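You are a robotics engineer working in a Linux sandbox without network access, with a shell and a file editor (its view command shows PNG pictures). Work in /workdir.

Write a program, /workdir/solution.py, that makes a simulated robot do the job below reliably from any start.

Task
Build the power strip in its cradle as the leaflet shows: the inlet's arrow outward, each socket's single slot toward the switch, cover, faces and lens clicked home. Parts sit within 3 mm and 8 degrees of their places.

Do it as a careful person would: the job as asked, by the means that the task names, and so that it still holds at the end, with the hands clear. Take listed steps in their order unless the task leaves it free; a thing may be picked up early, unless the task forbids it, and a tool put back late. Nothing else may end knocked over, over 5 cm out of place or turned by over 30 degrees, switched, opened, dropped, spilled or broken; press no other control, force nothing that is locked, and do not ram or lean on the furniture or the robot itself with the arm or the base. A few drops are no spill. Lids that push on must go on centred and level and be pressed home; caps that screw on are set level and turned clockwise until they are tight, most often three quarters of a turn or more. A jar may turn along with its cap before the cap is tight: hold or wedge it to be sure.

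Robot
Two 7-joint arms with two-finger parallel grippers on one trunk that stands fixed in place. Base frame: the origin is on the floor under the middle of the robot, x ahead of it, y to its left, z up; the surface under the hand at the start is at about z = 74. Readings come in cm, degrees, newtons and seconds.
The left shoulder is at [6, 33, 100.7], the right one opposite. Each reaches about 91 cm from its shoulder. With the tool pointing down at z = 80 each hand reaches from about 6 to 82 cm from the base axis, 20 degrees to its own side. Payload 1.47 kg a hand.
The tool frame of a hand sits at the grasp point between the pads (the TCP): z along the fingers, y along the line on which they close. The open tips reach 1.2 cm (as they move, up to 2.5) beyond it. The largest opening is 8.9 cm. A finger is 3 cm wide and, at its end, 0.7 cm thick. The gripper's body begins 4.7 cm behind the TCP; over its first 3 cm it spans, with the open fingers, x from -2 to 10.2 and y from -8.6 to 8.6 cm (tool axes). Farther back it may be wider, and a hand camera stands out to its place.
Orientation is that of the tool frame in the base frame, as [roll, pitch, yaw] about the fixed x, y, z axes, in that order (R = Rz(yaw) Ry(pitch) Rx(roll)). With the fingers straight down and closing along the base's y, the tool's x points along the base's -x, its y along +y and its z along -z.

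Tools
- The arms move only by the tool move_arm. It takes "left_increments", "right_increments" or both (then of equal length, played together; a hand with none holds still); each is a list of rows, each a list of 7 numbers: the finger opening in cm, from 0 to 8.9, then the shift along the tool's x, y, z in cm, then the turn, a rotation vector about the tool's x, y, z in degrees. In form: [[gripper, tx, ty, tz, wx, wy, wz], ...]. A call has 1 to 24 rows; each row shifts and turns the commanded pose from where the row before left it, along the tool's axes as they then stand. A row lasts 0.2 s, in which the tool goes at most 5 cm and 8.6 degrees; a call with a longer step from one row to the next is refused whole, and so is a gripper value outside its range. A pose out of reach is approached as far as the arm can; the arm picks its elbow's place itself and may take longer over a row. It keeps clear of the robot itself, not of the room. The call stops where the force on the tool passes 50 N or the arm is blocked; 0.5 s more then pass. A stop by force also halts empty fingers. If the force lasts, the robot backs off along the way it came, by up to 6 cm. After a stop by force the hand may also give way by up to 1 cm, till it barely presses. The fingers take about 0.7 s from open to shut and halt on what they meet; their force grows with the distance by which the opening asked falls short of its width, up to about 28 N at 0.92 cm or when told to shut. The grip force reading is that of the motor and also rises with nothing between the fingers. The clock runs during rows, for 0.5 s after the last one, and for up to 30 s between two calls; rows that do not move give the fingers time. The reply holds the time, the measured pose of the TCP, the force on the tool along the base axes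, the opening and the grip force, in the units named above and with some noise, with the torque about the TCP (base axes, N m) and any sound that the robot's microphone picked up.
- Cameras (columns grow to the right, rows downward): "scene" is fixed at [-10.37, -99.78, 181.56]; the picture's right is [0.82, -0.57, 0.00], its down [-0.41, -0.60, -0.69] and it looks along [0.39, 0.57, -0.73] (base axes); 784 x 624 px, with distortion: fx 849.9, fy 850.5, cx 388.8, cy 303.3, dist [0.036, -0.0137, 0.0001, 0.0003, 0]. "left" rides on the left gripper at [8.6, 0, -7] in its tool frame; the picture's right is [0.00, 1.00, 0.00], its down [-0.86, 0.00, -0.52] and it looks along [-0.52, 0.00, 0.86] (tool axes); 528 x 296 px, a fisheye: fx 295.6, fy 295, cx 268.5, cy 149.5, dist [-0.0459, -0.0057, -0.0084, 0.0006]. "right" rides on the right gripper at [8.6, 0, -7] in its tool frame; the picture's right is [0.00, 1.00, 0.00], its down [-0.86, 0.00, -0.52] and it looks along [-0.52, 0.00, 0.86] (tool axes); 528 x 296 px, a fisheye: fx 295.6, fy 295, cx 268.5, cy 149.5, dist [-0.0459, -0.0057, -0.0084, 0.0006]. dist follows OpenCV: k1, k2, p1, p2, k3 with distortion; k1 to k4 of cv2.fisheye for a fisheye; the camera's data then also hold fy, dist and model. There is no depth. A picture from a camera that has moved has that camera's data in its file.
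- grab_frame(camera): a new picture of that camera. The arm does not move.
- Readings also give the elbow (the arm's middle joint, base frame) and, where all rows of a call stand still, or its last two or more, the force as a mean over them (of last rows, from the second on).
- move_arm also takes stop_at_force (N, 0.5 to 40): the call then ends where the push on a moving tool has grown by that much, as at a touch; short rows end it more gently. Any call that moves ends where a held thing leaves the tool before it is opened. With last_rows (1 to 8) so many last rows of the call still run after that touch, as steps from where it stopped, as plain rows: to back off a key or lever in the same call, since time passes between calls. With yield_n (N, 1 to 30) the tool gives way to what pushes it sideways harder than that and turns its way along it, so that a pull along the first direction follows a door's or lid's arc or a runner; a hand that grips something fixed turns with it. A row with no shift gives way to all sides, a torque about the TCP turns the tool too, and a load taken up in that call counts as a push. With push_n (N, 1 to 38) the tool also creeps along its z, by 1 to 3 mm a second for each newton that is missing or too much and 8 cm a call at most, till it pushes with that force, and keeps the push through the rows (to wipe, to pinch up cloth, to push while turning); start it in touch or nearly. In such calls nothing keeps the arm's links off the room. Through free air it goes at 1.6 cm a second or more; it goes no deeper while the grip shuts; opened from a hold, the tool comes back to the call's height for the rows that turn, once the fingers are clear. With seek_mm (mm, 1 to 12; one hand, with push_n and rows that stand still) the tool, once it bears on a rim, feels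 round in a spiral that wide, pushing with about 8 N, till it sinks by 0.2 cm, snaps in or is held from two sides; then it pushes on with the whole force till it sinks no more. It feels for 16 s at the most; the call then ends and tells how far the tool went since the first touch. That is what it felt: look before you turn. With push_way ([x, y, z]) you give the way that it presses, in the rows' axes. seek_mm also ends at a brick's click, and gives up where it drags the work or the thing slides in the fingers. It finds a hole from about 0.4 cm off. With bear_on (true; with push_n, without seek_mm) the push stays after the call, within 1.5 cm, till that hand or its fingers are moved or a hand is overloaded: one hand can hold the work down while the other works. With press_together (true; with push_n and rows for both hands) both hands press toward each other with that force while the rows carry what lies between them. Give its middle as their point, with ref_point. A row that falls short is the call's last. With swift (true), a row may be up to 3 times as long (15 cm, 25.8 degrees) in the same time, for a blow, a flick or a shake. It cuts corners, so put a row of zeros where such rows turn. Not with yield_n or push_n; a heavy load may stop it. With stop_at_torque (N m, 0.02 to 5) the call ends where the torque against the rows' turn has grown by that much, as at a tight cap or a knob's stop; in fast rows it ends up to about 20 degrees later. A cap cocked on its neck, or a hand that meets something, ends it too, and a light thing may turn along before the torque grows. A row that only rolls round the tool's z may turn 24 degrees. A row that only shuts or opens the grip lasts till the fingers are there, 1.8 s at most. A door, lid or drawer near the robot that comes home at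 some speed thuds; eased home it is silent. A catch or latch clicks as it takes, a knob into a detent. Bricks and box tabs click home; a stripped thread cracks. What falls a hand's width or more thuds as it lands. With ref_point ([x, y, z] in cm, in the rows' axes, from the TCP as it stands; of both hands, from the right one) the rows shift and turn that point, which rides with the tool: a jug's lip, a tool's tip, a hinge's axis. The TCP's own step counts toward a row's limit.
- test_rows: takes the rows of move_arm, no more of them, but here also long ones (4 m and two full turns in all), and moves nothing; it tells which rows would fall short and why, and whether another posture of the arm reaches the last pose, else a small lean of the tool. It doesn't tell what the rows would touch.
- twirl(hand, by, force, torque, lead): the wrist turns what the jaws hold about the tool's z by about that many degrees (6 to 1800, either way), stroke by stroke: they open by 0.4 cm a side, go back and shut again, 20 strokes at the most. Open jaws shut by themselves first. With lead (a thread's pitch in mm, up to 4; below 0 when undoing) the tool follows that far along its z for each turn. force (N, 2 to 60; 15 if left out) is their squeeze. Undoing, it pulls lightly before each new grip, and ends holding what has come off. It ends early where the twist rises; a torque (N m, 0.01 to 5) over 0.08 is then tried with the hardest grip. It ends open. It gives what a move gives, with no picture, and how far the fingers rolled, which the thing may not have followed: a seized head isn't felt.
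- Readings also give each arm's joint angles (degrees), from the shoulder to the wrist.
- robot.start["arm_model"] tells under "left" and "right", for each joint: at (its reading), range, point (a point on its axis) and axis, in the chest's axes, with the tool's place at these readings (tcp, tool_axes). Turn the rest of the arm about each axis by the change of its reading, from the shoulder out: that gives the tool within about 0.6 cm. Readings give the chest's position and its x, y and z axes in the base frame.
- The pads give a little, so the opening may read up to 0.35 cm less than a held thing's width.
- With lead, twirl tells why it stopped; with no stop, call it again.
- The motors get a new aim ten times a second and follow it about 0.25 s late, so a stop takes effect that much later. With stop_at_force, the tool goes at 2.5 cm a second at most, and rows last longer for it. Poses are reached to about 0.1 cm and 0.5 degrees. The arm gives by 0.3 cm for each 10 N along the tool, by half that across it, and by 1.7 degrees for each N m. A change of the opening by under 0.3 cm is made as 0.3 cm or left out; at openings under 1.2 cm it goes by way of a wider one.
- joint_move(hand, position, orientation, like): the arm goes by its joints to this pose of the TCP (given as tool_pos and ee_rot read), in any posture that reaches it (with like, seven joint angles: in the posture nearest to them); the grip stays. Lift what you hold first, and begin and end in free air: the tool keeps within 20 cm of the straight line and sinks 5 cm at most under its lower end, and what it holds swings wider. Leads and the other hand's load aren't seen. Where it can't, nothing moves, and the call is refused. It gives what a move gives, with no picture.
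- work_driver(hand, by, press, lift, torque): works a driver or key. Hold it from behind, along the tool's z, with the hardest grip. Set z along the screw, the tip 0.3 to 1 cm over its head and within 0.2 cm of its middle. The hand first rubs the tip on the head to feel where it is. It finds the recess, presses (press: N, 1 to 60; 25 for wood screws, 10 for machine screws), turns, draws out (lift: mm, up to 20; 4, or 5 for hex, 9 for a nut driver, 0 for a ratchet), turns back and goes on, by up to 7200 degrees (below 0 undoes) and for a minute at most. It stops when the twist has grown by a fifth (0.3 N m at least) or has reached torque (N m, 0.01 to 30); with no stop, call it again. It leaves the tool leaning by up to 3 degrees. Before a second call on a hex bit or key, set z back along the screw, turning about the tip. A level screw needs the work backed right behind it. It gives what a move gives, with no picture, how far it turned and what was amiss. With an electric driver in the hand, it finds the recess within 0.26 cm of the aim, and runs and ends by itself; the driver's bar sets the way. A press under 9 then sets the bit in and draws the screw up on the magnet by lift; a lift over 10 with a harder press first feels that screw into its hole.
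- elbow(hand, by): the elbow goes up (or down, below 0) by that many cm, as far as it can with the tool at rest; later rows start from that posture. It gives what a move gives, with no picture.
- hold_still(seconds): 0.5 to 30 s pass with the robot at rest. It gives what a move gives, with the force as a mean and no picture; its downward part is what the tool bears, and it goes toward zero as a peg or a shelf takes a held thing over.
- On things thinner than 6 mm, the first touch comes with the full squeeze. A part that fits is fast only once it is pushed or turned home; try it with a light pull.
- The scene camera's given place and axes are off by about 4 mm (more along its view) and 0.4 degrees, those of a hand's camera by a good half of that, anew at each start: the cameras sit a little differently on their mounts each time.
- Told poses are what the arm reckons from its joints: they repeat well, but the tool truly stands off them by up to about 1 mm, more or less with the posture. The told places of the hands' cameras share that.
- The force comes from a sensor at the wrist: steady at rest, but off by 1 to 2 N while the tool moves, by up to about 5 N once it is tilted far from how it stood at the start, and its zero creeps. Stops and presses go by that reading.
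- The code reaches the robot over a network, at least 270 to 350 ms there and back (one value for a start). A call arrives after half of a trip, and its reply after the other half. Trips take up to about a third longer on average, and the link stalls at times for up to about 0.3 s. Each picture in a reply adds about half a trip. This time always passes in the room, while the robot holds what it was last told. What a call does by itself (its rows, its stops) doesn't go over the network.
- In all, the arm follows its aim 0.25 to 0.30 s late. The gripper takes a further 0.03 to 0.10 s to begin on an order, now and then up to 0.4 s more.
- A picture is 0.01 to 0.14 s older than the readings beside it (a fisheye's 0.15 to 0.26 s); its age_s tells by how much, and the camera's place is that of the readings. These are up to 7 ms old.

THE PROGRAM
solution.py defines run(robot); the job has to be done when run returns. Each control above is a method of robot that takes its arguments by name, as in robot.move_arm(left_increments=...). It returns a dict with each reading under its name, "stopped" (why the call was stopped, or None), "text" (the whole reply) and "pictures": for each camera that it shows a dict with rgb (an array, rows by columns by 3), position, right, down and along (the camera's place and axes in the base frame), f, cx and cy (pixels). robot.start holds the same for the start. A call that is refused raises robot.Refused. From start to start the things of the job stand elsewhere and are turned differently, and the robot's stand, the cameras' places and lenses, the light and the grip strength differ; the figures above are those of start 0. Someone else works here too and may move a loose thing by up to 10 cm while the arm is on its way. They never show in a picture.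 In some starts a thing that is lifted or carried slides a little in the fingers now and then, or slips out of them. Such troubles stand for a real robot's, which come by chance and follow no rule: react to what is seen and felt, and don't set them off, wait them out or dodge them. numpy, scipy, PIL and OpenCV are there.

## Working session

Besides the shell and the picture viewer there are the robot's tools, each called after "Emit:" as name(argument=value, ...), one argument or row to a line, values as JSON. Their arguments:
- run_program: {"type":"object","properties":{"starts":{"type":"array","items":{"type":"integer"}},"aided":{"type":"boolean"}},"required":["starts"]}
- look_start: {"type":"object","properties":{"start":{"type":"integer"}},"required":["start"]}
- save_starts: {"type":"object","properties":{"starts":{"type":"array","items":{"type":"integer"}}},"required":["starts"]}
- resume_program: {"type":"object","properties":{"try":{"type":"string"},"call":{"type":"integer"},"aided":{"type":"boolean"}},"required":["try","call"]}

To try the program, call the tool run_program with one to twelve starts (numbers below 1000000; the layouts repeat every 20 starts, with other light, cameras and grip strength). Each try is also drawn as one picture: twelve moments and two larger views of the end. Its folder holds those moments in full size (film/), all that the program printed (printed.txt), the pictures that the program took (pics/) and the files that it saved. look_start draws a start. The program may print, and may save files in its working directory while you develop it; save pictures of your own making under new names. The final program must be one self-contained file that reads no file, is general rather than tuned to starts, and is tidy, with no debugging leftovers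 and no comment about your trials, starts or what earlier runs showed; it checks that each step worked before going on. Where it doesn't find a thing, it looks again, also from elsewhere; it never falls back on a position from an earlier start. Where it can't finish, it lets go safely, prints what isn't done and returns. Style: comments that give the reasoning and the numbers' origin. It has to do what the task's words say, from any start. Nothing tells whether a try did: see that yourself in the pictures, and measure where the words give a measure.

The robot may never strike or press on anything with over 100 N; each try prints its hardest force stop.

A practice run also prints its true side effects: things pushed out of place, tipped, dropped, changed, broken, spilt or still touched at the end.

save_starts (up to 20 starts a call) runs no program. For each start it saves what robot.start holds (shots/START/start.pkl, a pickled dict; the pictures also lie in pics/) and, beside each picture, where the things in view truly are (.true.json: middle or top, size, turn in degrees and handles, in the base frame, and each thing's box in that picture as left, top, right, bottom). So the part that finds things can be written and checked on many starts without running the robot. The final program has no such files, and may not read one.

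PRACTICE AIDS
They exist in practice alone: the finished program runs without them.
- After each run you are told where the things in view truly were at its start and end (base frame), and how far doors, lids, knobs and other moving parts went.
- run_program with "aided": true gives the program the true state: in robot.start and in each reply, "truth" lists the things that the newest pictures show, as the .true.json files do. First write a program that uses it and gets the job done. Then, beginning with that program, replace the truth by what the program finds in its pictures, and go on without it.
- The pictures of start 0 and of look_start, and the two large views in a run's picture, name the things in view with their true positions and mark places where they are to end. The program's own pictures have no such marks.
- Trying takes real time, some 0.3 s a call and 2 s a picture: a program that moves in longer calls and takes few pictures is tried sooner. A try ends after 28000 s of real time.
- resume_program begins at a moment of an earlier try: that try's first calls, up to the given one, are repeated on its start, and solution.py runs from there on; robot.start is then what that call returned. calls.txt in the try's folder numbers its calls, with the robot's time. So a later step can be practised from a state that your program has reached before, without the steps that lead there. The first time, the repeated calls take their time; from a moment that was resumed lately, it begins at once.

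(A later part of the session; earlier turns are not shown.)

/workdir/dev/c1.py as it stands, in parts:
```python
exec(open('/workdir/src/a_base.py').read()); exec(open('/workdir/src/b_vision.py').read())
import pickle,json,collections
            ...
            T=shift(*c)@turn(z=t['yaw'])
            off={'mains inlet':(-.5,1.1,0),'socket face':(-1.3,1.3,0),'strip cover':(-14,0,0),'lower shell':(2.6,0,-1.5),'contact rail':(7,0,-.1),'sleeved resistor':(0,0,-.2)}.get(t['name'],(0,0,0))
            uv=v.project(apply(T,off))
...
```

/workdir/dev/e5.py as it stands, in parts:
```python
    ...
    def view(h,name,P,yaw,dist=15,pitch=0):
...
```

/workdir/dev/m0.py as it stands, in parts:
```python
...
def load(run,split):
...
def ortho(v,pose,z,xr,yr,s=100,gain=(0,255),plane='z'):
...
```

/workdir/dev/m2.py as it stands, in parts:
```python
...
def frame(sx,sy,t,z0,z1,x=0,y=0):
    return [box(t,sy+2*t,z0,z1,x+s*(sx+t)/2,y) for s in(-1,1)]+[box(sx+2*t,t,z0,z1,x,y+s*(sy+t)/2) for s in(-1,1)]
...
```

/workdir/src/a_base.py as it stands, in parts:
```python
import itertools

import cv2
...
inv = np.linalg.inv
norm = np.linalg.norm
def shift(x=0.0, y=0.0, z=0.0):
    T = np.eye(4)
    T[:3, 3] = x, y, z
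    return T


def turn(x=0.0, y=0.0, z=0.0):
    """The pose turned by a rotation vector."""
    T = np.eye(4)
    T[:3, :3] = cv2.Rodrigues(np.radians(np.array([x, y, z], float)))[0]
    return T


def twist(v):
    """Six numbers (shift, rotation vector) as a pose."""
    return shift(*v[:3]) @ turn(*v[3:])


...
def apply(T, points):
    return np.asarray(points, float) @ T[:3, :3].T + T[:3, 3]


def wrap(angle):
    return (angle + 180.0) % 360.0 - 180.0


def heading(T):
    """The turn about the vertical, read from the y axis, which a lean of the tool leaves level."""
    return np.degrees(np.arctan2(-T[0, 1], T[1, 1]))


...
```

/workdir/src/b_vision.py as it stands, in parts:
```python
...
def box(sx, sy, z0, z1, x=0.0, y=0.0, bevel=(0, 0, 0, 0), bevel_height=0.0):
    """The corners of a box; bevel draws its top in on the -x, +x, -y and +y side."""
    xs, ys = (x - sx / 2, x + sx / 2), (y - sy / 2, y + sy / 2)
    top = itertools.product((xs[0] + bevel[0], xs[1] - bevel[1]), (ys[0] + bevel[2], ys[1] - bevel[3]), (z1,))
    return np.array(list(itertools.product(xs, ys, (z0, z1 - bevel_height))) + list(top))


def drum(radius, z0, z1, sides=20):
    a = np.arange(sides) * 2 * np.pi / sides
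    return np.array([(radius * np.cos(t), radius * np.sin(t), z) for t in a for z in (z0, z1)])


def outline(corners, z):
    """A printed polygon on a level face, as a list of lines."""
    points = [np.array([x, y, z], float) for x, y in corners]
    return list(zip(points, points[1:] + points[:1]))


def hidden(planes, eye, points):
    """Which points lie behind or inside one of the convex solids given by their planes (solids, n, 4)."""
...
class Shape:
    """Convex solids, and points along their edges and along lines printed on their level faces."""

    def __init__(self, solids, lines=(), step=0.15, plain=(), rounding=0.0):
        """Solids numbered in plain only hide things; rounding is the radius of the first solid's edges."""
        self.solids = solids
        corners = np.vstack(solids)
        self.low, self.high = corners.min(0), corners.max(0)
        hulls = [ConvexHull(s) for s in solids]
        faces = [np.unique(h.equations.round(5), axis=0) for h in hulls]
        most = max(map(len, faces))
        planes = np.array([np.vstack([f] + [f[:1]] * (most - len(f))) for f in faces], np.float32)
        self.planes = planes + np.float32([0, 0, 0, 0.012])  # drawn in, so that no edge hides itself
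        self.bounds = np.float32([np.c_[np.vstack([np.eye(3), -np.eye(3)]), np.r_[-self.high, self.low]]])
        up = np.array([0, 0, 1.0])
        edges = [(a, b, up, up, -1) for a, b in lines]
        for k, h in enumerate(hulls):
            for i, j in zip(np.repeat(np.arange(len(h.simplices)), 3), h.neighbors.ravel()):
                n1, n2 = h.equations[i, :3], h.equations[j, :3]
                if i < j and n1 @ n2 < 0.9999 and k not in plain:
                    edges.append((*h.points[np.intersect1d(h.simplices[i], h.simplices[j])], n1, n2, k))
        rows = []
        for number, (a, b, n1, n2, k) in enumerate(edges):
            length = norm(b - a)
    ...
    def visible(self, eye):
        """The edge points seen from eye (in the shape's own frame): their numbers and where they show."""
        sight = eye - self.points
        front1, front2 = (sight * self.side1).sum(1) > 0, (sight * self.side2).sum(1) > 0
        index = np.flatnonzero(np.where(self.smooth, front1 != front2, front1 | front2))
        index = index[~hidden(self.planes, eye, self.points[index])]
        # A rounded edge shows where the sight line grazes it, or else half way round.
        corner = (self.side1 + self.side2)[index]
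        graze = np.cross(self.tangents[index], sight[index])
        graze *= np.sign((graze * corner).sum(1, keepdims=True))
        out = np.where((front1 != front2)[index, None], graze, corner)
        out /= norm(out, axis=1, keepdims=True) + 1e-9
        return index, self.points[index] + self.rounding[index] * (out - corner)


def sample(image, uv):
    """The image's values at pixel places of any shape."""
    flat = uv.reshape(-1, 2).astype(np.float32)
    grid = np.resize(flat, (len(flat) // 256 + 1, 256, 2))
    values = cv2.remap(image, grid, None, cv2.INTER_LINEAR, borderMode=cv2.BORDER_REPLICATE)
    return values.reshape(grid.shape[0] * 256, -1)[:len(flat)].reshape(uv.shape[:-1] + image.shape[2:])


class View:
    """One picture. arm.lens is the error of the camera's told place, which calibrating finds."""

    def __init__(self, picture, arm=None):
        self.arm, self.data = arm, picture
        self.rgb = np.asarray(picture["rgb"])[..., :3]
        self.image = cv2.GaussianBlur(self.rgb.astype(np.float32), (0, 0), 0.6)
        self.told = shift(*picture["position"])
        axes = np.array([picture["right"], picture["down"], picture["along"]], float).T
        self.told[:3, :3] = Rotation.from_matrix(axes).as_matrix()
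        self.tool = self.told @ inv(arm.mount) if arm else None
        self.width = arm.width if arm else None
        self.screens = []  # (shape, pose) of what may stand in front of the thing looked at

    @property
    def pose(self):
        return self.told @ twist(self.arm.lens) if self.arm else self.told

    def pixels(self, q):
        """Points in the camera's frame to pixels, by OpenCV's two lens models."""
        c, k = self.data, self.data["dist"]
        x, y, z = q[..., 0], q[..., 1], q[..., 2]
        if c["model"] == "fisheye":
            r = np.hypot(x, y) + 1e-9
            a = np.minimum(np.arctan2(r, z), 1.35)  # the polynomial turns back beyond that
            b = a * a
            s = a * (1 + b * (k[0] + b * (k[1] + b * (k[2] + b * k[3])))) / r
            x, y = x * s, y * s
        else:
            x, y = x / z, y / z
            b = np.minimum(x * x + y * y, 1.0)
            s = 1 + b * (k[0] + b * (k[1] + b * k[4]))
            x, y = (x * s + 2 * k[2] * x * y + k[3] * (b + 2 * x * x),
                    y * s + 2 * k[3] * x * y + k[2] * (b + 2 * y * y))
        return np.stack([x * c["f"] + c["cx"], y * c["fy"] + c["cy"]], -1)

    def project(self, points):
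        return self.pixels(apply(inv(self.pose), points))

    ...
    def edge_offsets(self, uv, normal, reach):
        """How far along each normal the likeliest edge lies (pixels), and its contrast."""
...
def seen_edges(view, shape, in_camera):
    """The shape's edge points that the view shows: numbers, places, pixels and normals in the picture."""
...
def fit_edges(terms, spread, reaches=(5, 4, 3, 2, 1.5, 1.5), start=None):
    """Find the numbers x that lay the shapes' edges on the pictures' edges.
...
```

View /tmp/a.png

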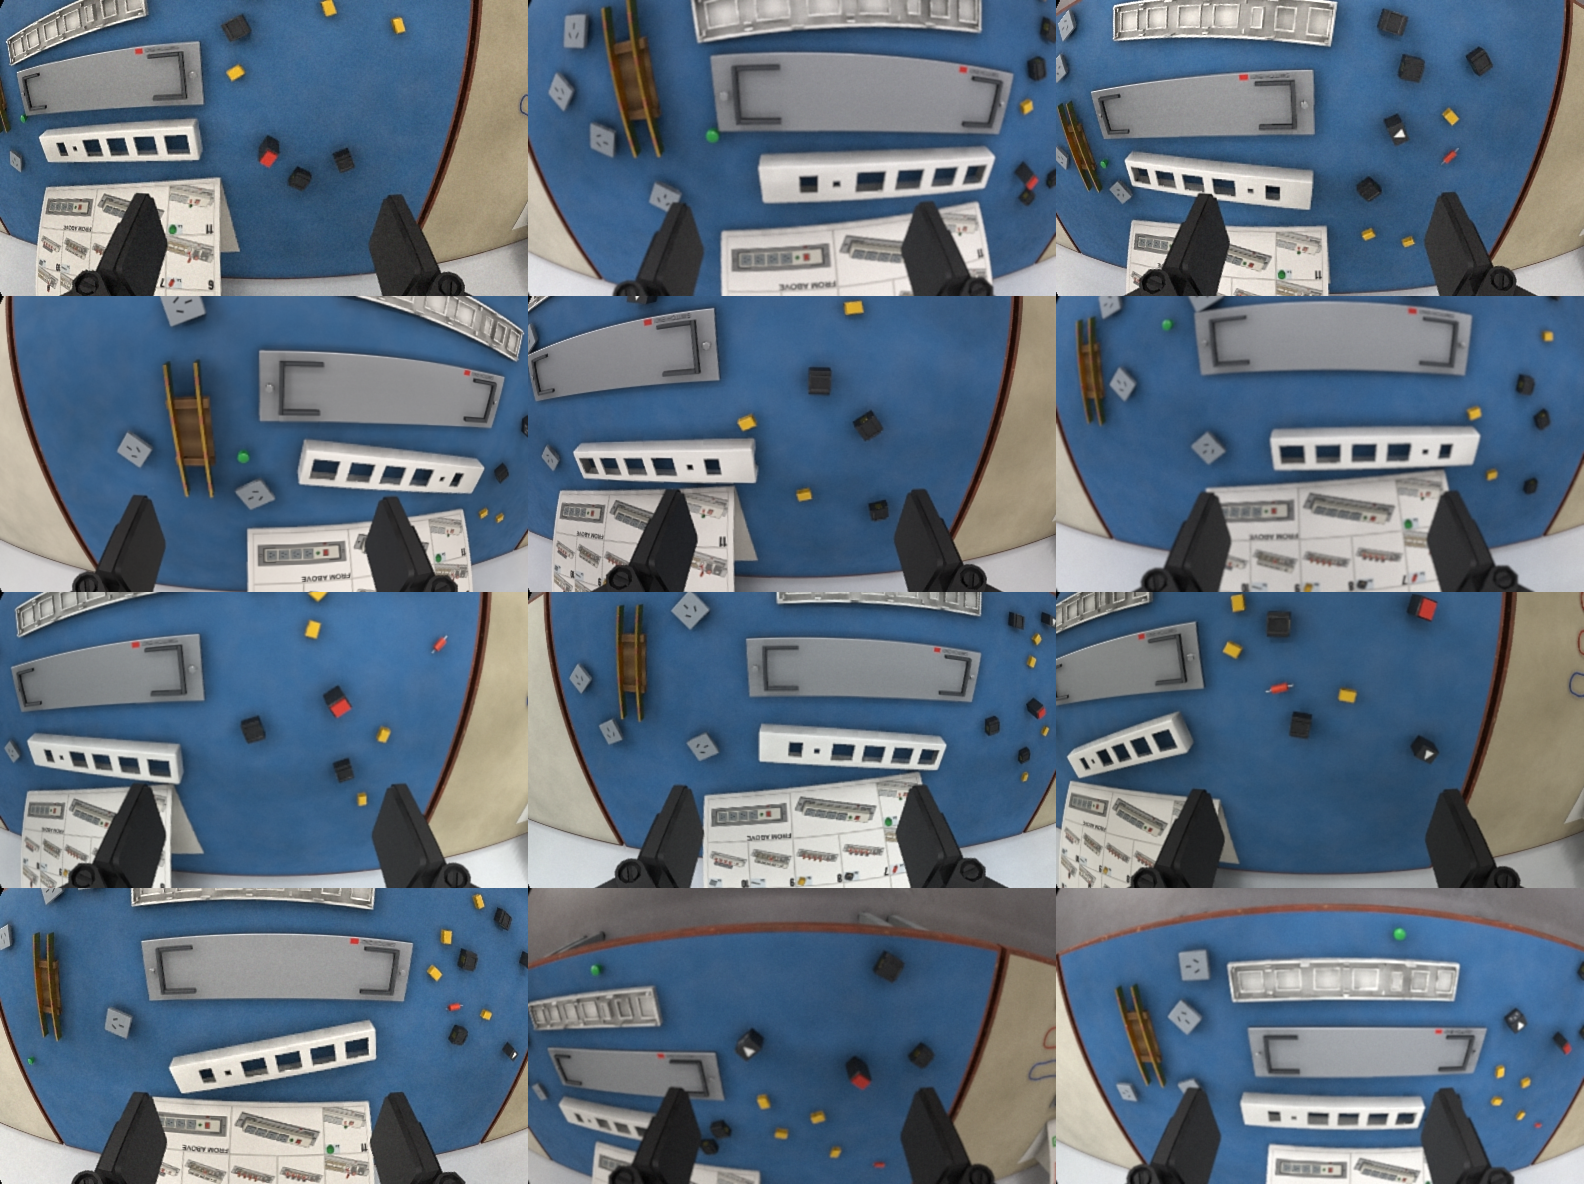

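```bash
cd /workdir; cat > src/c_parts.py <<'E'


# --------------------------------------------------------------------------------------------------
# The kit. Sizes were taken from hand-camera pictures of the parts. A part's frame has z = 0 at its
# foot and x along the finished strip, with the switch end at -x.
# --------------------------------------------------------------------------------------------------

TABLE, LIGHT, DARK, RED, AMBER, GREEN, TAKEN = 1, 2, 4, 8, 16, 32, 64  # colour classes, as bits
SOCKETS = (-2.6, 2.6, 7.8, 13.0)
INLET_X, SWITCH_X, LAMP_X = -14.2, -10.2, -6.8
RAIL_X, RAIL_Y = 5.11, 1.9
PLATE, FLOOR, RIM = 0.75, 0.3, 1.0  # the cradle's plate; the shell's floor and rim over its foot
SIDES = (-1, 1)


def walls(sx, sy, thick, z0, z1, x=0.0):
    """Four walls round a pocket of sx by sy."""
    return ([box(thick, sy + 2 * thick, z0, z1, x + s * (sx + thick) / 2) for s in SIDES]
            + [box(sx + 2 * thick, thick, z0, z1, x, s * (sy + thick) / 2) for s in SIDES])


def patch(sx, sy, z, x=0.0, y=0.0, angle=0.0):
    """The corners of a rectangle on a level face."""
    corners = [(u * sx / 2, v * sy / 2, 0) for u, v in ((-1, -1), (1, -1), (1, 1), (-1, 1))]
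    return apply(shift(x, y, z) @ turn(z=angle), corners)


class Kind:
    """One sort of thing: its edges, its coloured patches, and how it can be taken.

    turns is how many ways round it looks the same. A grip is (turn of the hand from closing along the
    part's y, width between the pads, height of the fingertips over its foot, place along its x).
    """

    def __init__(self, name, shape, paint, count=1, turns=2, grips=()):
        self.name, self.shape, self.paint = name, shape, paint
        self.count, self.turns, self.grips = count, turns, grips
        self.length = (shape.high - shape.low).max()
        self.middle = (shape.high + shape.low) / 2


def cradle_kind():
    plate, mark = box(38.0, 9.2, 0, PLATE), patch(1.17, 0.77, PLATE, -10.0, -4.0)
    guides = [box(0.6, 6.8, PLATE, 1.45, s * 16.35, 0, (0.2 * (s > 0), 0.2 * (s < 0), 0, 0), 0.2) for s in SIDES]
    guides += [box(4.75, 0.55, PLATE, 1.45, s * 13.88, u * 3.125, (0, 0, 0.2 * (u > 0), 0.2 * (u < 0)), 0.2)
               for s in SIDES for u in SIDES]
    shape = Shape([plate] + guides, [mark], step=0.3, rounding=0.08)
    return Kind("cradle", shape, [(plate, LIGHT)] + [(g, DARK | LIGHT) for g in guides] + [(mark, RED)], turns=1)


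def shell_kind():
    solids = [box(31.9, 5.5, 0.05, FLOOR)] + walls(31.4, 5.0, 0.3, 0, RIM)
    pockets = [(2.23, 3.04, 0.8, INLET_X), (2.03, 2.63, 1.0, SWITCH_X), (1.03, 2.23, 1.36, LAMP_X)]
    for sx, sy, top, x in pockets + [(3.03, 2.63, 0.7, x) for x in SOCKETS]:
        solids += walls(sx, sy, 0.24, 0.1, top, x)
    for s in SIDES:
        solids += [box(1.22, 0.24, 0.2, 1.7, x, s * 2.38) for x in (-8.6, 5.4)]  # the cover's catches
        solids += [box(0.82, 0.19, 0.2, RIM, x, s * RAIL_Y + u * 0.345) for x in (0.0, 10.4) for u in SIDES]
        solids += [box(0.21, 0.56, 0.2, RIM, RAIL_X + u * 10.26, s * RAIL_Y) for u in SIDES]
        solids += [box(0.35, 0.35, 0.2, 1.7, u * 15.43, s * 2.34) for u in SIDES]
    return Kind("shell", Shape(solids, step=0.3, plain=[0]), [(box(32.0, 5.6, 0, RIM), LIGHT)], turns=1,
                grips=[(0, 5.6, 0.2, x) for x in (0.0, -2.0, 2.0)])


def cover_kind():
    body = box(32.0, 5.6, 0, 3.04)
    holes = [patch(3.63, 3.21, 3.04, x) for x in SOCKETS]
    holes += [patch(0.92, 0.92, 3.04, LAMP_X), patch(2.19, 2.78, 3.04, SWITCH_X)]
    paint = [(body, LIGHT)] + [(h, TABLE | DARK) for h in holes]
    return Kind("cover", Shape([body], holes, step=0.3, rounding=0.25), paint, turns=1,
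                grips=[(0, 5.6, 1.2, x) for x in (0.0, -2.0, 2.0)])


def plain_kind(name, paint, prints=(), rounding=0.0, **more):
    """A thing whose coloured solids are all there is to its shape."""
    solids = [corners for corners, _ in paint if np.ptp(corners[:, 2]) > 0]
    return Kind(name, Shape(solids, prints, step=0.3 if np.ptp(solids[0][:, 0]) > 9 else 0.12, rounding=rounding),
                paint, **more)


METAL = AMBER | DARK | GREEN  # brass mirrors the table from the side
ARROW = np.array([(-0.8, 0, 3.0), (0.66, -0.68, 3.0), (0.66, 0.68, 3.0)])
SLOTS = [patch(0.88, 0.26, 1.5, -0.79)] + [patch(0.88, 0.26, 1.5, 0.5, s * 0.75, -30 * s) for s in SIDES]
ON_REST = [shift(0, s * RAIL_Y, 0.4) for s in SIDES]

CRADLE, SHELL, COVER = cradle_kind(), shell_kind(), cover_kind()
# A rail is taken beside the shell's catch at its middle, and no deeper than the shell's rim allows.
RAIL = plain_kind("rail", [(box(20.0, 0.4, 0, 1.7), METAL)], count=2,
                  grips=[(0, 0.4, 0.85, x) for x in (-2.2, 2.2, -2.8, 2.8)])
REST = plain_kind("rail rest", [(box(10.0, 5.55, 0, 0.42), METAL)]
                  + [(box(1.2, 5.6, 0.42, 1.08, s * 4.4), METAL) for s in SIDES])
RACK = plain_kind("rails on their rest", REST.paint + [(apply(T, RAIL.paint[0][0]), METAL) for T in ON_REST])
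INLET = plain_kind("inlet", [(box(2.2, 3.0, 0, 3.0), DARK), (ARROW, LIGHT)], [ARROW], turns=1,
                   grips=[(90, 2.2, 1.6, 0), (0, 3.0, 1.6, 0)])
SWITCH = plain_kind("switch", [(box(2.0, 2.6, 0, 4.03, 0, 0, (0.2,) * 4, 0.2), DARK), (box(1.5, 2.1, 4.03, 4.4), RED)],
                    grips=[(0, 2.6, 2.2, 0), (90, 2.0, 2.4, 0)])
RESISTOR = plain_kind("resistor", [(drum(0.5, -1.05, 1.05)[:, [0, 2, 1]] + (0, 0, 0.5), RED)],
                      grips=[(90, 1.0, 0.2, 0)])
BLOCK = plain_kind("contact block", [(box(3.0, 2.6, 0, 1.7), DARK | AMBER)]
                   + [(w, DARK) for w in walls(1.7, 2.2, 0.2, 1.7, 2.07)], count=4, grips=[(90, 3.0, 0.8, 0)])
SHUTTER = plain_kind("shutter", [(box(1.42, 2.02, 0, 1.2, 0, 0, (0.15,) * 4, 0.15), AMBER)], count=4,
                     grips=[(0, 2.0, 0.55, 0), (90, 1.4, 0.55, 0)])
FACE = plain_kind("socket face", [(box(4.4, 4.2, 0.72, 1.47), LIGHT), (box(3.5, 3.1, 0, 0.72), LIGHT | DARK)], SLOTS,
                  rounding=0.1, count=4, turns=1, grips=[(0, 4.2, 0.87, 0)])
LENS = plain_kind("lens", [(drum(0.755, 0.64, 1.44), GREEN), (drum(0.41, 0, 0.64), GREEN | DARK)], turns=12,
                  grips=[(a, 1.5, 0.8, 0) for a in range(0, 180, 30)])
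LONG_KINDS = (CRADLE, SHELL, COVER, RACK, RAIL)
SMALL_KINDS = (INLET, SWITCH, RESISTOR, BLOCK, SHUTTER, FACE, LENS)


class Thing:
    def __init__(self, kind, pose, seen_from=0.0):
        self.kind, self.pose = kind, pose
        self.seen_from = seen_from  # how far off the camera was that told what and where it is
        self.loose = kind is not CRADLE

    @property
    def middle(self):
        return apply(self.pose, self.kind.middle)

    def moved(self, x):
        """Its pose after a shift and a turn about its middle (six numbers, base axes)."""
        return shift(*self.middle) @ twist(x) @ shift(*-self.middle) @ self.pose
E
git mv 2>/dev/null; mv src/c_arm.py src/e_arm.py
python3 - <<'E'
s=open('/workdir/src/b_vision.py').read()
s=s.replace('''def outline(corners, z):
    """A printed polygon on a level face, as a list of lines."""
    points = [np.array([x, y, z], float) for x, y in corners]
    return list(zip(points, points[1:] + points[:1]))


''','')
s=s.replace('''"""Convex solids, and points along their edges and along lines printed on their level faces."""

    def __init__(self, solids, lines=(), step''','''"""Convex solids, and points along their edges and round the polygons printed on their level faces."""

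    def __init__(self, solids, prints=(), step''')
s=s.replace("edges = [(a, b, up, up, -1) for a, b in lines]","edges = [(a, b, up, up, -1) for p in prints for a, b in zip(p, np.roll(p, 1, 0))]")
open('/workdir/src/b_vision.py','w').write(s)
E
cp src/b_vision.py /tmp/bv.py
python3 - <<'E'
import pickle
st=pickle.load(open('/workdir/shots/0/start.pkl','rb'))
print(st['arm_model']['right']); print(st['text']); print({k:v for k,v in st['pictures']['right'].items() if k!='rgb'})
E
ls runs/004_start0/pics runs/005_start0/pics | head -80; cat dev/e3.py
```

```text
{'at': [-66.71, -35.17, 48.81, 119.36, 25.85, 85.98, 154.42], 'range': [[-175.0, 175.0], [-116.0, 118.0], [-175.0, 175.0], [-3.0, 181.0], [-175.0, 175.0], [-95.0, 178.0], [-175.0, 175.0]], 'point': [[6.0, -33.0, 0.0], [6.0, -33.0, 0.0], [-0.67, -17.5, 23.95], [4.07, -18.53, 25.94], [36.78, -30.47, 30.5], [36.78, -30.47, 30.5], [43.64, -33.74, 20.8]], 'axis': [[0.0, 0.0, 1.0], [0.9185, 0.3954, 0.0], [-0.2278, 0.5291, 0.8174], [0.3617, 0.8254, -0.4335], [0.8996, -0.431, -0.0701], [0.4321, 0.9018, 0.0016], [0.0007, 0.0014, -1.0]], 'slides': [False, False, False, False, False, False, False], 'tcp': [43.65, -33.72, 5.82], 'tool_axes': [[-1.0, 0.0003, -0.0007], [0.0003, 1.0, 0.0014], [0.0007, 0.0014, -1.0]]}
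time_s: 0.0
left_tool_pos: [45.31, 9.62, 102.75]
left_ee_rot: [180.0, 0.0, -180.0]
left_wrist_force: [0.0, 0.0, 0.0]
left_wrist_torque: [0.0, 0.0, 0.0]
left_gripper_width: 8.88
left_grip_force: 0.0
left_joint angles: [27.6, -4.1, 3.1, 111.6, 0.2, 72.5, -149.4]
left_elbow: [8.61, 31.31, 130.29]
right_tool_pos: [43.65, -33.71, 106.52]
right_ee_rot: [179.9, 0.0, 180.0]
right_wrist_force: [0.0, 0.0, 0.0]
right_wrist_torque: [0.0, 0.0, 0.0]
right_gripper_width: 8.88
right_grip_force: 0.0
right_joint angles: [-66.7, -35.2, 48.8, 119.4, 25.8, 86.0, 154.4]
right_elbow: [4.1, -18.5, 126.61]
chest position: [-0.01, -0.02, 100.7]
chest axes: [[1.0, 0.0, 0.0], [0.0, 1.0, 0.0], [0.0, 0.0, 1.0]]
{'position': array([ 35.01, -33.77, 113.56]), 'right': array([0.0014, 1.    , 0.0016]), 'down': array([ 0.8553, -0.002 ,  0.5183]), 'along': array([ 5.183e-01,  6.000e-04, -8.553e-01]), 'f': 295.6, 'cx': 268.5, 'cy': 149.5, 'fy': 295.0, 'dist': array([-0.0459, -0.0057, -0.0084,  0.0006]), 'model': 'fisheye', 'age_s': 0.179}
runs/004_start0/pics:
000_left.json
000_left.png
000_right.json
000_right.png
000_scene.json
000_scene.png
008_left.json
008_left.png
014_left.json
014_left.png
020_left.json
020_left.png
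026_left.json
026_left.png
032_left.json
032_left.png
038_left.json
038_left.png
044_left.json
044_left.png
050_left.json
050_left.png
060_right.json
060_right.png
064_right.json
064_right.png
067_right.json
067_right.png
071_right.json
071_right.png
074_right.json
074_right.png
077_right.json
077_right.png
078_scene.json
078_scene.png

runs/005_start0/pics:
000_left.json
000_left.png
000_right.json
000_right.png
000_scene.json
000_scene.png
def run(robot):
    x=X(robot)
    jm(x,'left',[40,30,100],Rz(90)@DOWN); print(x.last['text'])
    jm(x,'right',[45,-30,100],Rz(90)@DOWN)
    # fingertip extension by touch on bare table
    R=Rz(90)@DOWN
    for g in (8.9,7,5.6,4.2,3,2,1,0):
        x.go('left',[55,26,77.2],R,g); x.go('left',[55,26,77.2],R,g)
        for rep in range(2):
            x.last=robot.move_arm(left_increments=[[g,0,0,0.1,0,0,0]]*24,stop_at_force=3)
            print('TOUCH',g,x.last['left_gripper_width'],x.last['left_tool_pos'],x.last['left_wrist_force'],x.last['stopped'])
            if x.last['stopped']: break
        if g==3: print(x.last['text'])
        x.shot('left','fing%g'%g)
        x.go('left',[55,26,78],R)
    # other hand's view of the fingers
    x.go('left',[55,14,92],R); 
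    x.go('left',[55,8,92],Rz(180)@DOWN)
    x.go('left',[55,8,92],Rz(270)@DOWN)
    Rr=Rz(90)@Ry(-45)@DOWN
    al=Rr@np.array([-0.518,0,0.855])
    x.go('right',np.array([55,8,94])-al*22-Rr@np.array([8.6,0,-7]),Rr)
    for g in (8.9,5.6,3,1.5,0):
        x.go('left',[55,8,92],Rz(270)@DOWN,g);x.go('left',[55,8,92],Rz(270)@DOWN,g)
        p=x.shot('right','other%g'%g); p['other']=x.pose('left'); p['w']=x.last['left_gripper_width']
    x.go('left',[55,8,92],Rz(180)@DOWN,1.5)
    p=x.shot('right','otherside'); p['other']=x.pose('left'); p['w']=x.last['left_gripper_width']
    x.shot('scene')
    x.save()
```

```bash
cd /workdir; cat > dev/f1.py <<'E'
exec(open('/workdir/dev/m0.py').read())
L=pickle.load(open('/workdir/runs/004_start0/log.pkl','rb'))
out=[]
for p in L:
    if p['name'] in('other8.9','other3','other1.5'):
        v=View(p); T=shift(*p['other'][0]); T[:3,:3]=p['other'][1]
        out.append(ortho(v,T,-1.5 ,(-9,9),(-8,4),40,(0,120),'x'))
        print(p['w'],apply(inv(T),v.pose[:3,3]))
a=np.hstack(out[:2])
out2=[]
for p in L:
    if p['name'] in('fing8.9','fing3','fing1'):
        out2.append(cv2.resize((255*(p['rgb']/255.)**.5).astype(np.uint8),(480,269)))
cv2.imwrite('/tmp/a.png',np.vstack([a,np.hstack(out2)])[...,::-1])
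E
python3 dev/f1.py
```

```text
8.88 [-21.372  -0.162  -7.212]
3.0 [-21.351  -0.078  -7.412]
1.48 [-21.482  -0.186  -7.241]
```

View /tmp/a.png

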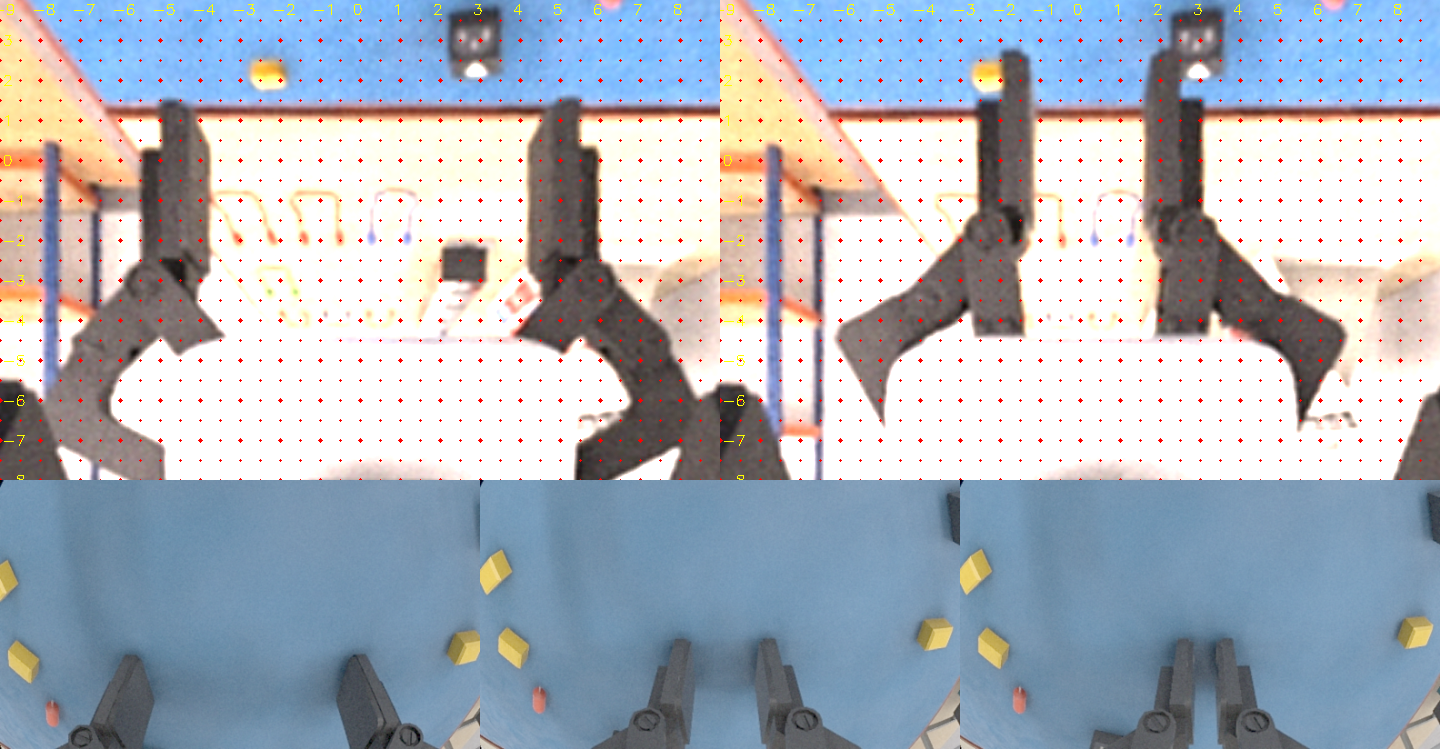

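```bash
cd /workdir; python3 - <<'E'
s=open('/workdir/src/a_base.py').read()
s=s.replace("import itertools\n","import functools\nimport itertools\n")
open('/workdir/src/a_base.py','w').write(s)
s=open('/workdir/src/b_vision.py').read()
s=s.replace('''        return index, self.points[index] + self.rounding[index] * (out - corner)
''','''        return index, self.points[index] + self.rounding[index] * (out - corner)

    def distance(self, points, enough=2.0):
        """How near the nearest of the points (in the shape's own frame) comes, if nearer than enough."""
        near = points[((points > self.low - enough) & (points < self.high + enough)).all(1)]
        away = (self.planes[..., :3] @ near.T.astype(np.float32) + self.planes[..., 3:]).max(1)
        return away.min(initial=enough)


def gap(a, pose_a, b, pose_b):
    """The room between two shapes, up to 2 cm; below zero where they cut into each other."""
    T = inv(pose_a) @ pose_b
    return min(a.distance(apply(T, b.points)), b.distance(apply(inv(T), a.points)))
''')
s=s.replace('''        self.width = arm.width if arm else None
        self.screens = []  # (shape, pose) of what may stand in front of the thing looked at
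''','''        self.fingers = finger_shape(round(arm.width, 1))
        self.screens = [(self.fingers, self.tool)]  # what may stand in front of the thing looked at
''')
s=s.replace("def __init__(self, picture, arm=None):","def __init__(self, picture, arm):")
s=s.replace("self.tool = self.told @ inv(arm.mount) if arm else None","self.tool = self.told @ inv(arm.mount)")
s=s.replace("return self.told @ twist(self.arm.lens) if self.arm else self.told","return self.told @ twist(self.arm.lens)")
a=s.index('        """Points in the camera\'s frame to pixels'); b=s.index("    def project(")
s=s[:a]+'''        """Points in the camera's frame to pixels, by OpenCV's fisheye model."""
        c, k = self.data, self.data["dist"]
        r = np.hypot(q[..., 0], q[..., 1]) + 1e-9
        a = np.minimum(np.arctan2(r, q[..., 2]), 1.35)  # the polynomial turns back beyond that
        b = a * a
        s = a * (1 + b * (k[0] + b * (k[1] + b * (k[2] + b * k[3])))) / r
        return np.stack([q[..., 0] * s * c["f"] + c["cx"], q[..., 1] * s * c["fy"] + c["cy"]], -1)

'''+s[b:]
open('/workdir/src/b_vision.py','w').write(s)
E
cat >> src/c_parts.py <<'E'


# --------------------------------------------------------------------------------------------------
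# The hand, in the tool's frame. Sizes are the task's, filled in from the other hand's pictures.
# --------------------------------------------------------------------------------------------------

def tip_reach(width):
    """How far the tips stand beyond the TCP: they swing on 5.47 cm links (found by touch)."""
    return 2.54 - 5.47 + np.sqrt(5.47 ** 2 - (width / 2 - 0.95) ** 2)


def finger_solids(width, more=0.0):
    """Pad, rib and links of both fingers, all grown by more."""
    tip, solids = tip_reach(width), []
    for s in SIDES:
        def slab(wide, inner, outer, z):
            return [(x * (wide + more), s * (width / 2 + y), tip + z + more)
                    for x in SIDES for y in (inner - more, outer + more)]
        solids += [slab(1.5, 0, 0.68, 0) + slab(1.5, 0, 0.68, -4.5),
                   slab(1.2, 0.6, 1.3, -1.0) + slab(1.2, 0.6, 1.3, -4.5),
                   slab(1.9, 0.1, 1.6, -3.9) + slab(1.9, -0.3, 5.2 - 0.12 * width, -6.6)]
    return [np.array(s) for s in solids]


@functools.lru_cache(None)
def finger_shape(width):
    """What the fingers hide from the camera, with a margin for its blur and its mounting."""
    return Shape(finger_solids(width, 0.15), step=0.5)


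@functools.lru_cache(None)
def hand_shape(width):
    body = [box(4.0, 17.2, -9.0, -5.2), box(7.2, 11.2, -14.0, -4.7), box(3.0, 6.0, -14.0, -9.0, -5.0),
            box(7.0, 5.0, -11.0, -5.2, 6.8), box(10.0, 10.0, -30.0, -14.0)]
    return Shape(finger_solids(width) + body, step=0.4)
E
cat > src/d_find.py <<'E'


# --------------------------------------------------------------------------------------------------
# Finding things: their coloured outlines are tried on a picture that is laid out on the table top
# --------------------------------------------------------------------------------------------------

def colour_classes(image):
    """One class for each pixel. The blue table top serves as the grey card for the colour cast."""
    blue = image[(image[..., 2] > 1.5 * image[..., 0]) & (image[..., 2] > 50)]
    if len(blue) > 3000:
        image = image * (np.float32([57, 92, 129]) / np.median(blue, 0))
    r, g, b = image.transpose(2, 0, 1)
    tests = [(b > 1.5 * r) & (b > 1.15 * g), (r > 1.85 * g) & (r > 70), (g > 1.4 * r) & (g > 1.15 * b),
             (r > 1.45 * b) & (g > 1.15 * b), image.max(2) < 88]
    return np.select(tests, [TABLE, RED, GREEN, AMBER, DARK], LIGHT).astype(np.uint8)


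def grown(mask, pixels):
    size = 2 * int(round(pixels)) + 1
    return cv2.dilate(mask.astype(np.uint8), cv2.getStructuringElement(cv2.MORPH_ELLIPSE, (size, size))) > 0


class TopView:
    """A view's colour classes as a camera in its place would see them looking straight down.

    Columns go along the base's x, rows along its y; 0 stands for what the picture does not show.
    """
    HALF, FOCAL = 330, 220.0  # pixels; sight lines flatter than 34 degrees are left out

    def __init__(self, view, level):
        self.view, self.level, self.eye = view, level, view.pose[:3, 3]
        self.scale = self.FOCAL / (self.eye[2] - level)  # pixels to the cm on the table
        labels = colour_classes(view.image)
        for solid in view.fingers.solids:
            corners = view.project(apply(view.tool, solid)).astype(np.int32)
            cv2.fillConvexPoly(labels, cv2.convexHull(corners), 0)
        labels[grown(labels == 0, 4)] = 0
        grid = np.dstack(np.meshgrid(*[np.arange(2 * self.HALF)] * 2))
        uv = view.project(self.on_table(grid)).astype(np.float32)
        self.labels = cv2.remap(labels, uv, None, cv2.INTER_NEAREST)
        self.inside = np.zeros(self.labels.shape, np.uint8)
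        top = cv2.morphologyEx((self.labels == TABLE).astype(np.uint8), cv2.MORPH_OPEN, np.ones((5, 5)))
        if top.any():
            cv2.fillConvexPoly(self.inside, cv2.convexHull(cv2.findNonZero(top)), 1)

    def on_table(self, pixels):
        xy = (np.asarray(pixels) - self.HALF) / self.scale + self.eye[:2]
        return np.concatenate([xy, np.full_like(xy[..., :1], self.level)], -1)

    def cast(self, points):
        d = points - self.eye
        return d[..., :2] / np.maximum(-d[..., 2:], 1.0) * self.FOCAL + self.HALF

    def paint(self, thing, step=1, margin=0):
        """The thing's colours as they should show, at every step-th pixel, and where that patch begins."""
        solids = [apply(thing.pose, corners) for corners, _ in thing.kind.paint]
        shadows = [self.cast(s) for s in solids]
        low = np.floor(np.vstack(shadows).min(0)).astype(int) - margin * step
        size = ((np.vstack(shadows).max(0) - low) // step).astype(int) + margin + 2
        fine = np.zeros(3 * size[::-1], np.uint8)
        eye = apply(inv(thing.pose), self.eye)
        for n, ((corners, colour), shadow) in enumerate(zip(thing.kind.paint, shadows)):
            behind = n > 0 and hidden(thing.kind.shape.planes[:1], eye, corners.mean(0)[None])[0]
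            layer = np.zeros_like(fine)
            cv2.fillConvexPoly(layer, cv2.convexHull(((shadow - low) * 48 / step + 16).astype(np.int32)), 1, shift=4)
            fine[(layer > 0) & ((fine == 0) | (not behind))] = colour
        return fine[1::3, 1::3], low

    def window(self, low, size, step=1):
        T = np.float32([[step, 0, low[0]], [0, step, low[1]]])
        return cv2.warpAffine(self.labels, T, tuple(map(int, size)), flags=cv2.INTER_NEAREST | cv2.WARP_INVERSE_MAP)

    def take(self, thing):
        """Mark the thing's pixels as accounted for."""
        if norm(thing.middle - self.eye) < 2.2 * (self.eye[2] - self.level) + thing.kind.length / 2:
            patch, low = self.paint(thing, margin=8)
            rows, columns = np.nonzero(grown(patch > 0, min(8, 1 + 0.25 * self.scale)))
            rows, columns = (np.clip(a, 0, 2 * self.HALF - 1) for a in (rows + low[1], columns + low[0]))
            self.labels[rows, columns] = np.where(self.labels[rows, columns] > TABLE, TAKEN, self.labels[rows, columns])

    def match(self, thing, radius=0.0, detail=6.0):
        """Slide the thing by up to radius to where its colours fit best, at about detail pixels to the cm.

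        Gives (cm2 it accounts for, that as a share of its outline, share of it in view, the thing there).
        """
        step = max(1, int(round(self.scale / detail)))
        rim = 1 + int(0.3 * self.scale / step + thing.kind.length / 25)
        patch, low = self.paint(thing, step, rim + 1)
        slack = int(np.ceil(radius * self.scale / step))
        seen = self.window(low - slack * step, np.array(patch.shape[::-1]) + 2 * slack, step)
        known = (seen > 0) & (seen != TAKEN)

        def tally(values, mask):
            return cv2.matchTemplate(values.astype(np.float32), mask.astype(np.float32), cv2.TM_CCORR)

        # A patch of the thing's main colour that goes on past its outline counts against it.
        ring = grown(patch > 0, rim) & (patch == 0)
        gain = -0.5 * tally(seen & thing.kind.paint[0][1] > 0, ring)
        for colour in {colour for _, colour in thing.kind.paint}:
            gain += tally(known * np.where(seen & colour > 0, 1, -1), patch == colour)
        row, column = np.unravel_index(gain.argmax(), gain.shape)
        there = seen[row:row + patch.shape[0], column:column + patch.shape[1]]
        per_cm = self.FOCAL / (self.eye[2] - thing.middle[2]) / step
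        pose = shift((column - slack) / per_cm, (row - slack) / per_cm) @ thing.pose
        area = max(((patch > 0) & (there != TAKEN)).sum(), 0.5 * (patch > 0).sum(), 1)
        return (gain[row, column] / per_cm ** 2, gain[row, column] / area, (there[(patch > 0) | ring] > 0).mean(),
                Thing(thing.kind, pose, norm(thing.middle - self.eye)))

    def best_match(self, kind, pixel, radius, lie=np.eye(4)):
        """The best of all turns of a thing of that kind near the pixel: coarsely first, then finely."""
        long = kind.length > 9
        middle = apply(lie, kind.middle)
        spot = self.on_table(pixel)
        spot += (self.eye - spot) * middle[2] / (self.eye[2] - self.level)
        thing = Thing(kind, shift(spot[0], spot[1], self.level) @ shift(-middle[0], -middle[1]) @ lie)
        pitch = 6.0 if long else 20.0
        rounds = [(np.arange(0, 180, pitch), radius, 1.7 if long else 4.0), ((0, 180), 2.0 if long else 0.6, 4.0),
                  (np.arange(-2, 3) * pitch / 3, 0.6, 4.0 if long else 7.0)]
        for turns, slide, detail in rounds:
            turned = [Thing(kind, thing.moved([0, 0, 0, 0, 0, a])) for a in turns]
            best = max((self.match(t, slide, detail) for t in turned), key=lambda m: m[0])
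            thing = best[3]
            if best[1] < 0.2:
                break
        return best

    def seeds(self, kinds):
        """Places on the table where a colour is not accounted for, with the kinds that could be there."""
        found = []
        for colour in (LIGHT, DARK, AMBER, RED, GREEN):
            blobs = cv2.morphologyEx(((self.labels == colour) & (self.inside > 0)).astype(np.uint8),
                                     cv2.MORPH_OPEN, np.ones((2, 2)))
            count, number, stats, _ = cv2.connectedComponentsWithStats(blobs)
            areas = stats[:, cv2.CC_STAT_AREA] / self.scale ** 2
            for n in np.flatnonzero(areas[1:] > 0.7) + 1:
                pixels = np.argwhere(number == n)[:, ::-1]
                fits = [k for k in kinds if k.paint[0][1] & colour and (k.paint[0][1] != METAL or colour == AMBER)
                        and (areas[n] > 4 if k.length > 9 else areas[n] < 70)]
                for group, cell in (([k for k in fits if k.length > 9], 14.0), ([k for k in fits if k.length < 9], 6.0)):
                    # A large patch may be several things that touch, so it is tried piece by piece.
                    pieces = np.ceil((np.ptp(pixels, axis=0) + 1) / (cell * self.scale))
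                    index = ((pixels - pixels.min(0)) * pieces // (np.ptp(pixels, axis=0) + 1)) @ (1, 100)
                    for i in np.unique(index) if group else ():
                        found.append((areas[n] + 1e4 * (cell > 9), colour, pixels[index == i], group))
        return [f[1:] for f in sorted(found, key=lambda f: -f[0])]

    def find(self, kinds):
        """The things of these kinds that lie wholly in view and are not yet accounted for."""
        things = []
        for colour, pixels, group in self.seeds(kinds):
            pixels = pixels[self.labels[pixels[:, 1], pixels[:, 0]] == colour]
            if len(pixels) < 0.7 * self.scale ** 2:
                continue
            matches = [self.best_match(k, pixels.mean(0), 9.0 if k.length > 9 else 2.0) for k in group]
            _, share, in_view, thing = max(matches, key=lambda m: m[0] * (m[1] > 0.3))
            if share > 0.5 and in_view > (0.9 if thing.kind.length > 9 else 0.98):
                things.append(sharpened(thing, self.view))
                self.take(things[-1])
        return things


def fit_thing(thing, views, spread=(0.5, 0.5, 1e-4, 1e-4, 1e-4, 8.0), reaches=(5, 4, 3, 2, 1.5, 1.5)):
    """The thing moved so that its edges lie on the pictures' edges; as it comes, it stays on the table."""
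    terms = [(v, thing.kind.shape, lambda x, back=inv(v.pose): back @ thing.moved(x)) for v in views]
    return Thing(thing.kind, thing.moved(fit_edges(terms, spread, reaches)[0]), thing.seen_from)


def edge_support(view, thing):
    """For each of the thing's edge points in view: 1 where a clear edge runs through it, down to 0."""
    _, _, uv, normal = seen_edges(view, thing.kind.shape, inv(view.pose) @ thing.pose)
    if len(uv) == 0:
        return np.zeros(0)
    offset, contrast = view.edge_offsets(uv, normal, 2)
    return np.clip((contrast - 2) / 10, 0, 1) * np.exp(-offset ** 2)


def sharpened(thing, view):
    """Outlines hardly tell quarter or half turns apart, but pockets, holes, slots and the arrow do."""
    turns = (0, 180) if thing.kind.length > 9 else (0, 180, 90, 270)
    tries = [fit_thing(Thing(thing.kind, thing.moved([0, 0, 0, 0, 0, a]), thing.seen_from), [view])
             for a in turns if a < 360 / thing.kind.turns]
    return max(tries, key=lambda t: (edge_support(view, t) - 0.3).sum())
E
cat > dev/lib.py <<'E'
import pickle,json,sys,glob,time
for f in sorted(glob.glob('/workdir/src/*.py')): exec(compile(open(f).read(),f,'exec'))
np.set_printoptions(precision=2,suppress=True,linewidth=200)
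NAMES={'lower shell':SHELL,'strip cover':COVER,'contact rail':RAIL,'mains inlet':INLET,'rocker switch':SWITCH,'sleeved resistor':RESISTOR,'contact block':BLOCK,'safety shutter':SHUTTER,'socket face':FACE}
class FakeArm:
    def __init__(s,st,h):
        s.lens=np.zeros(6); s.width=8.9; p=st['pictures'][h]
        T=shift(*st[h+'_tool_pos']); T[:3,:3]=Rotation.from_euler('xyz',st[h+'_ee_rot'],degrees=True).as_matrix()
        C=shift(*p['position']); C[:3,:3]=Rotation.from_matrix(np.array([p['right'],p['down'],p['along']]).T).as_matrix()
        s.mount=inv(T)@C
def draw(v,things,scale=2,gam=.8,label=True):
    im=cv2.resize((255*(v.rgb/255.)**gam).astype(np.uint8),None,fx=scale,fy=scale,interpolation=cv2.INTER_CUBIC)
    for t in things:
        idx,_,uv,n=seen_edges(v,t.kind.shape,inv(v.pose)@t.pose)
        for u in uv: cv2.circle(im,tuple(int(round(a*16)) for a in (u+.5)*scale-.5),8,(255,0,255),-1,cv2.LINE_AA,4)
        if label and len(uv): cv2.putText(im,t.kind.name.split()[-1][:5],tuple(int(a) for a in uv.min(0)*scale),0,.45,(255,255,0),1)
    return im
def sheet(ims,cols,fn='/tmp/a.png'):
    ims=list(ims)+[ims[0]*0]*(-len(ims)%cols)
    cv2.imwrite(fn,np.vstack([np.hstack(ims[i:i+cols]) for i in range(0,len(ims),cols)])[...,::-1])
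PAL=np.zeros((65,3),np.uint8); PAL[[1,2,4,8,16,32,64]]=[(40,80,160),(220,220,220),(60,60,60),(255,0,0),(230,180,0),(0,220,0),(160,0,160)]
E
cat > dev/t1.py <<'E'
exec(open('/workdir/dev/lib.py').read())
ims=[]
for s in map(int,sys.argv[1:]):
    st=pickle.load(open(f'/workdir/shots/{s}/start.pkl','rb'))
    tr={}
    for h in('left','right','scene'):
        for t in json.load(open(f'/workdir/shots/{s}/pics/000_{h}.true.json'))['things']: tr[tuple(t['centre'])]=t
    for h in('left','right'):
        v=View(st['pictures'][h],FakeArm(st,h)); t0=time.time()
        top=TopView(v,74.0); th=top.find(LONG_KINDS+SMALL_KINDS); out=[]
        for t in th:
            c=min(tr.values(),key=lambda c:norm(np.array(c['centre'])[:2]-t.middle[:2])); d=norm(np.array(c['centre'])[:2]-t.middle[:2])
            if t.kind in(CRADLE,RACK): out.append(f'{t.kind.name[:5]}{heading(t.pose):.0f}'); continue
            if d>1.6: out.append(f'?{t.kind.name}{t.middle[:2].round()}'); continue
            e=wrap((heading(t.pose)-c['yaw'])*t.kind.turns)/t.kind.turns
            if NAMES.get(c['name']) is not t.kind: out.append(f'WRONG {t.kind.name} for {c["name"]}')
            elif abs(e)>8: out.append(f'YAW {t.kind.name} {e:.0f} at {t.seen_from:.0f}')
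        print(s,h,len(th),f'{time.time()-t0:.1f}s',out,flush=True)
        ims.append(draw(v,th,1.5))
sheet(ims[:8],2)
E
python3 dev/t1.py 0 1 2 3
```

```text
0 left 15 3.2s ['cradl-90', '?rail[45. 46.]', '?socket face[ 55. -38.]', 'WRONG contact block for mains inlet', 'WRONG resistor for rocker switch', '?lens[ 66. -36.]']
0 right 11 4.5s ['cradl-90', 'rails173', '?socket face[ 48. -67.]', '?socket face[ 55. -38.]', '?socket face[ 43. -58.]', 'YAW shutter 12 at 74', '?resistor[55. 14.]', '?lens[ 65. -37.]']
1 left 10 6.5s ['cradl-180', 'cradl-91', '?resistor[61. 25.]', '?lens[ 51. -23.]']
1 right 9 5.1s ['cradl-90', 'rails2', '?socket face[ 44. -46.]', '?socket face[ 36. -42.]', '?lens[ 52. -23.]']
2 left 13 4.4s ['cradl-90', 'rails1', '?socket face[ 68. -33.]', '?lens[ 61. -34.]']
2 right 7 4.0s ['cradl-90', 'rails0', '?socket face[ 68. -34.]', '?socket face[ 60. -51.]', '?lens[ 61. -35.]']
3 left 9 2.6s ['cradl-90', 'cradl-50']
3 right 11 4.5s ['cradl125', 'cradl60', 'cradl-90', 'rails173', '?socket face[ 46. -47.]', '?socket face[ 58. -33.]', '?lens[ 38. -37.]']
```

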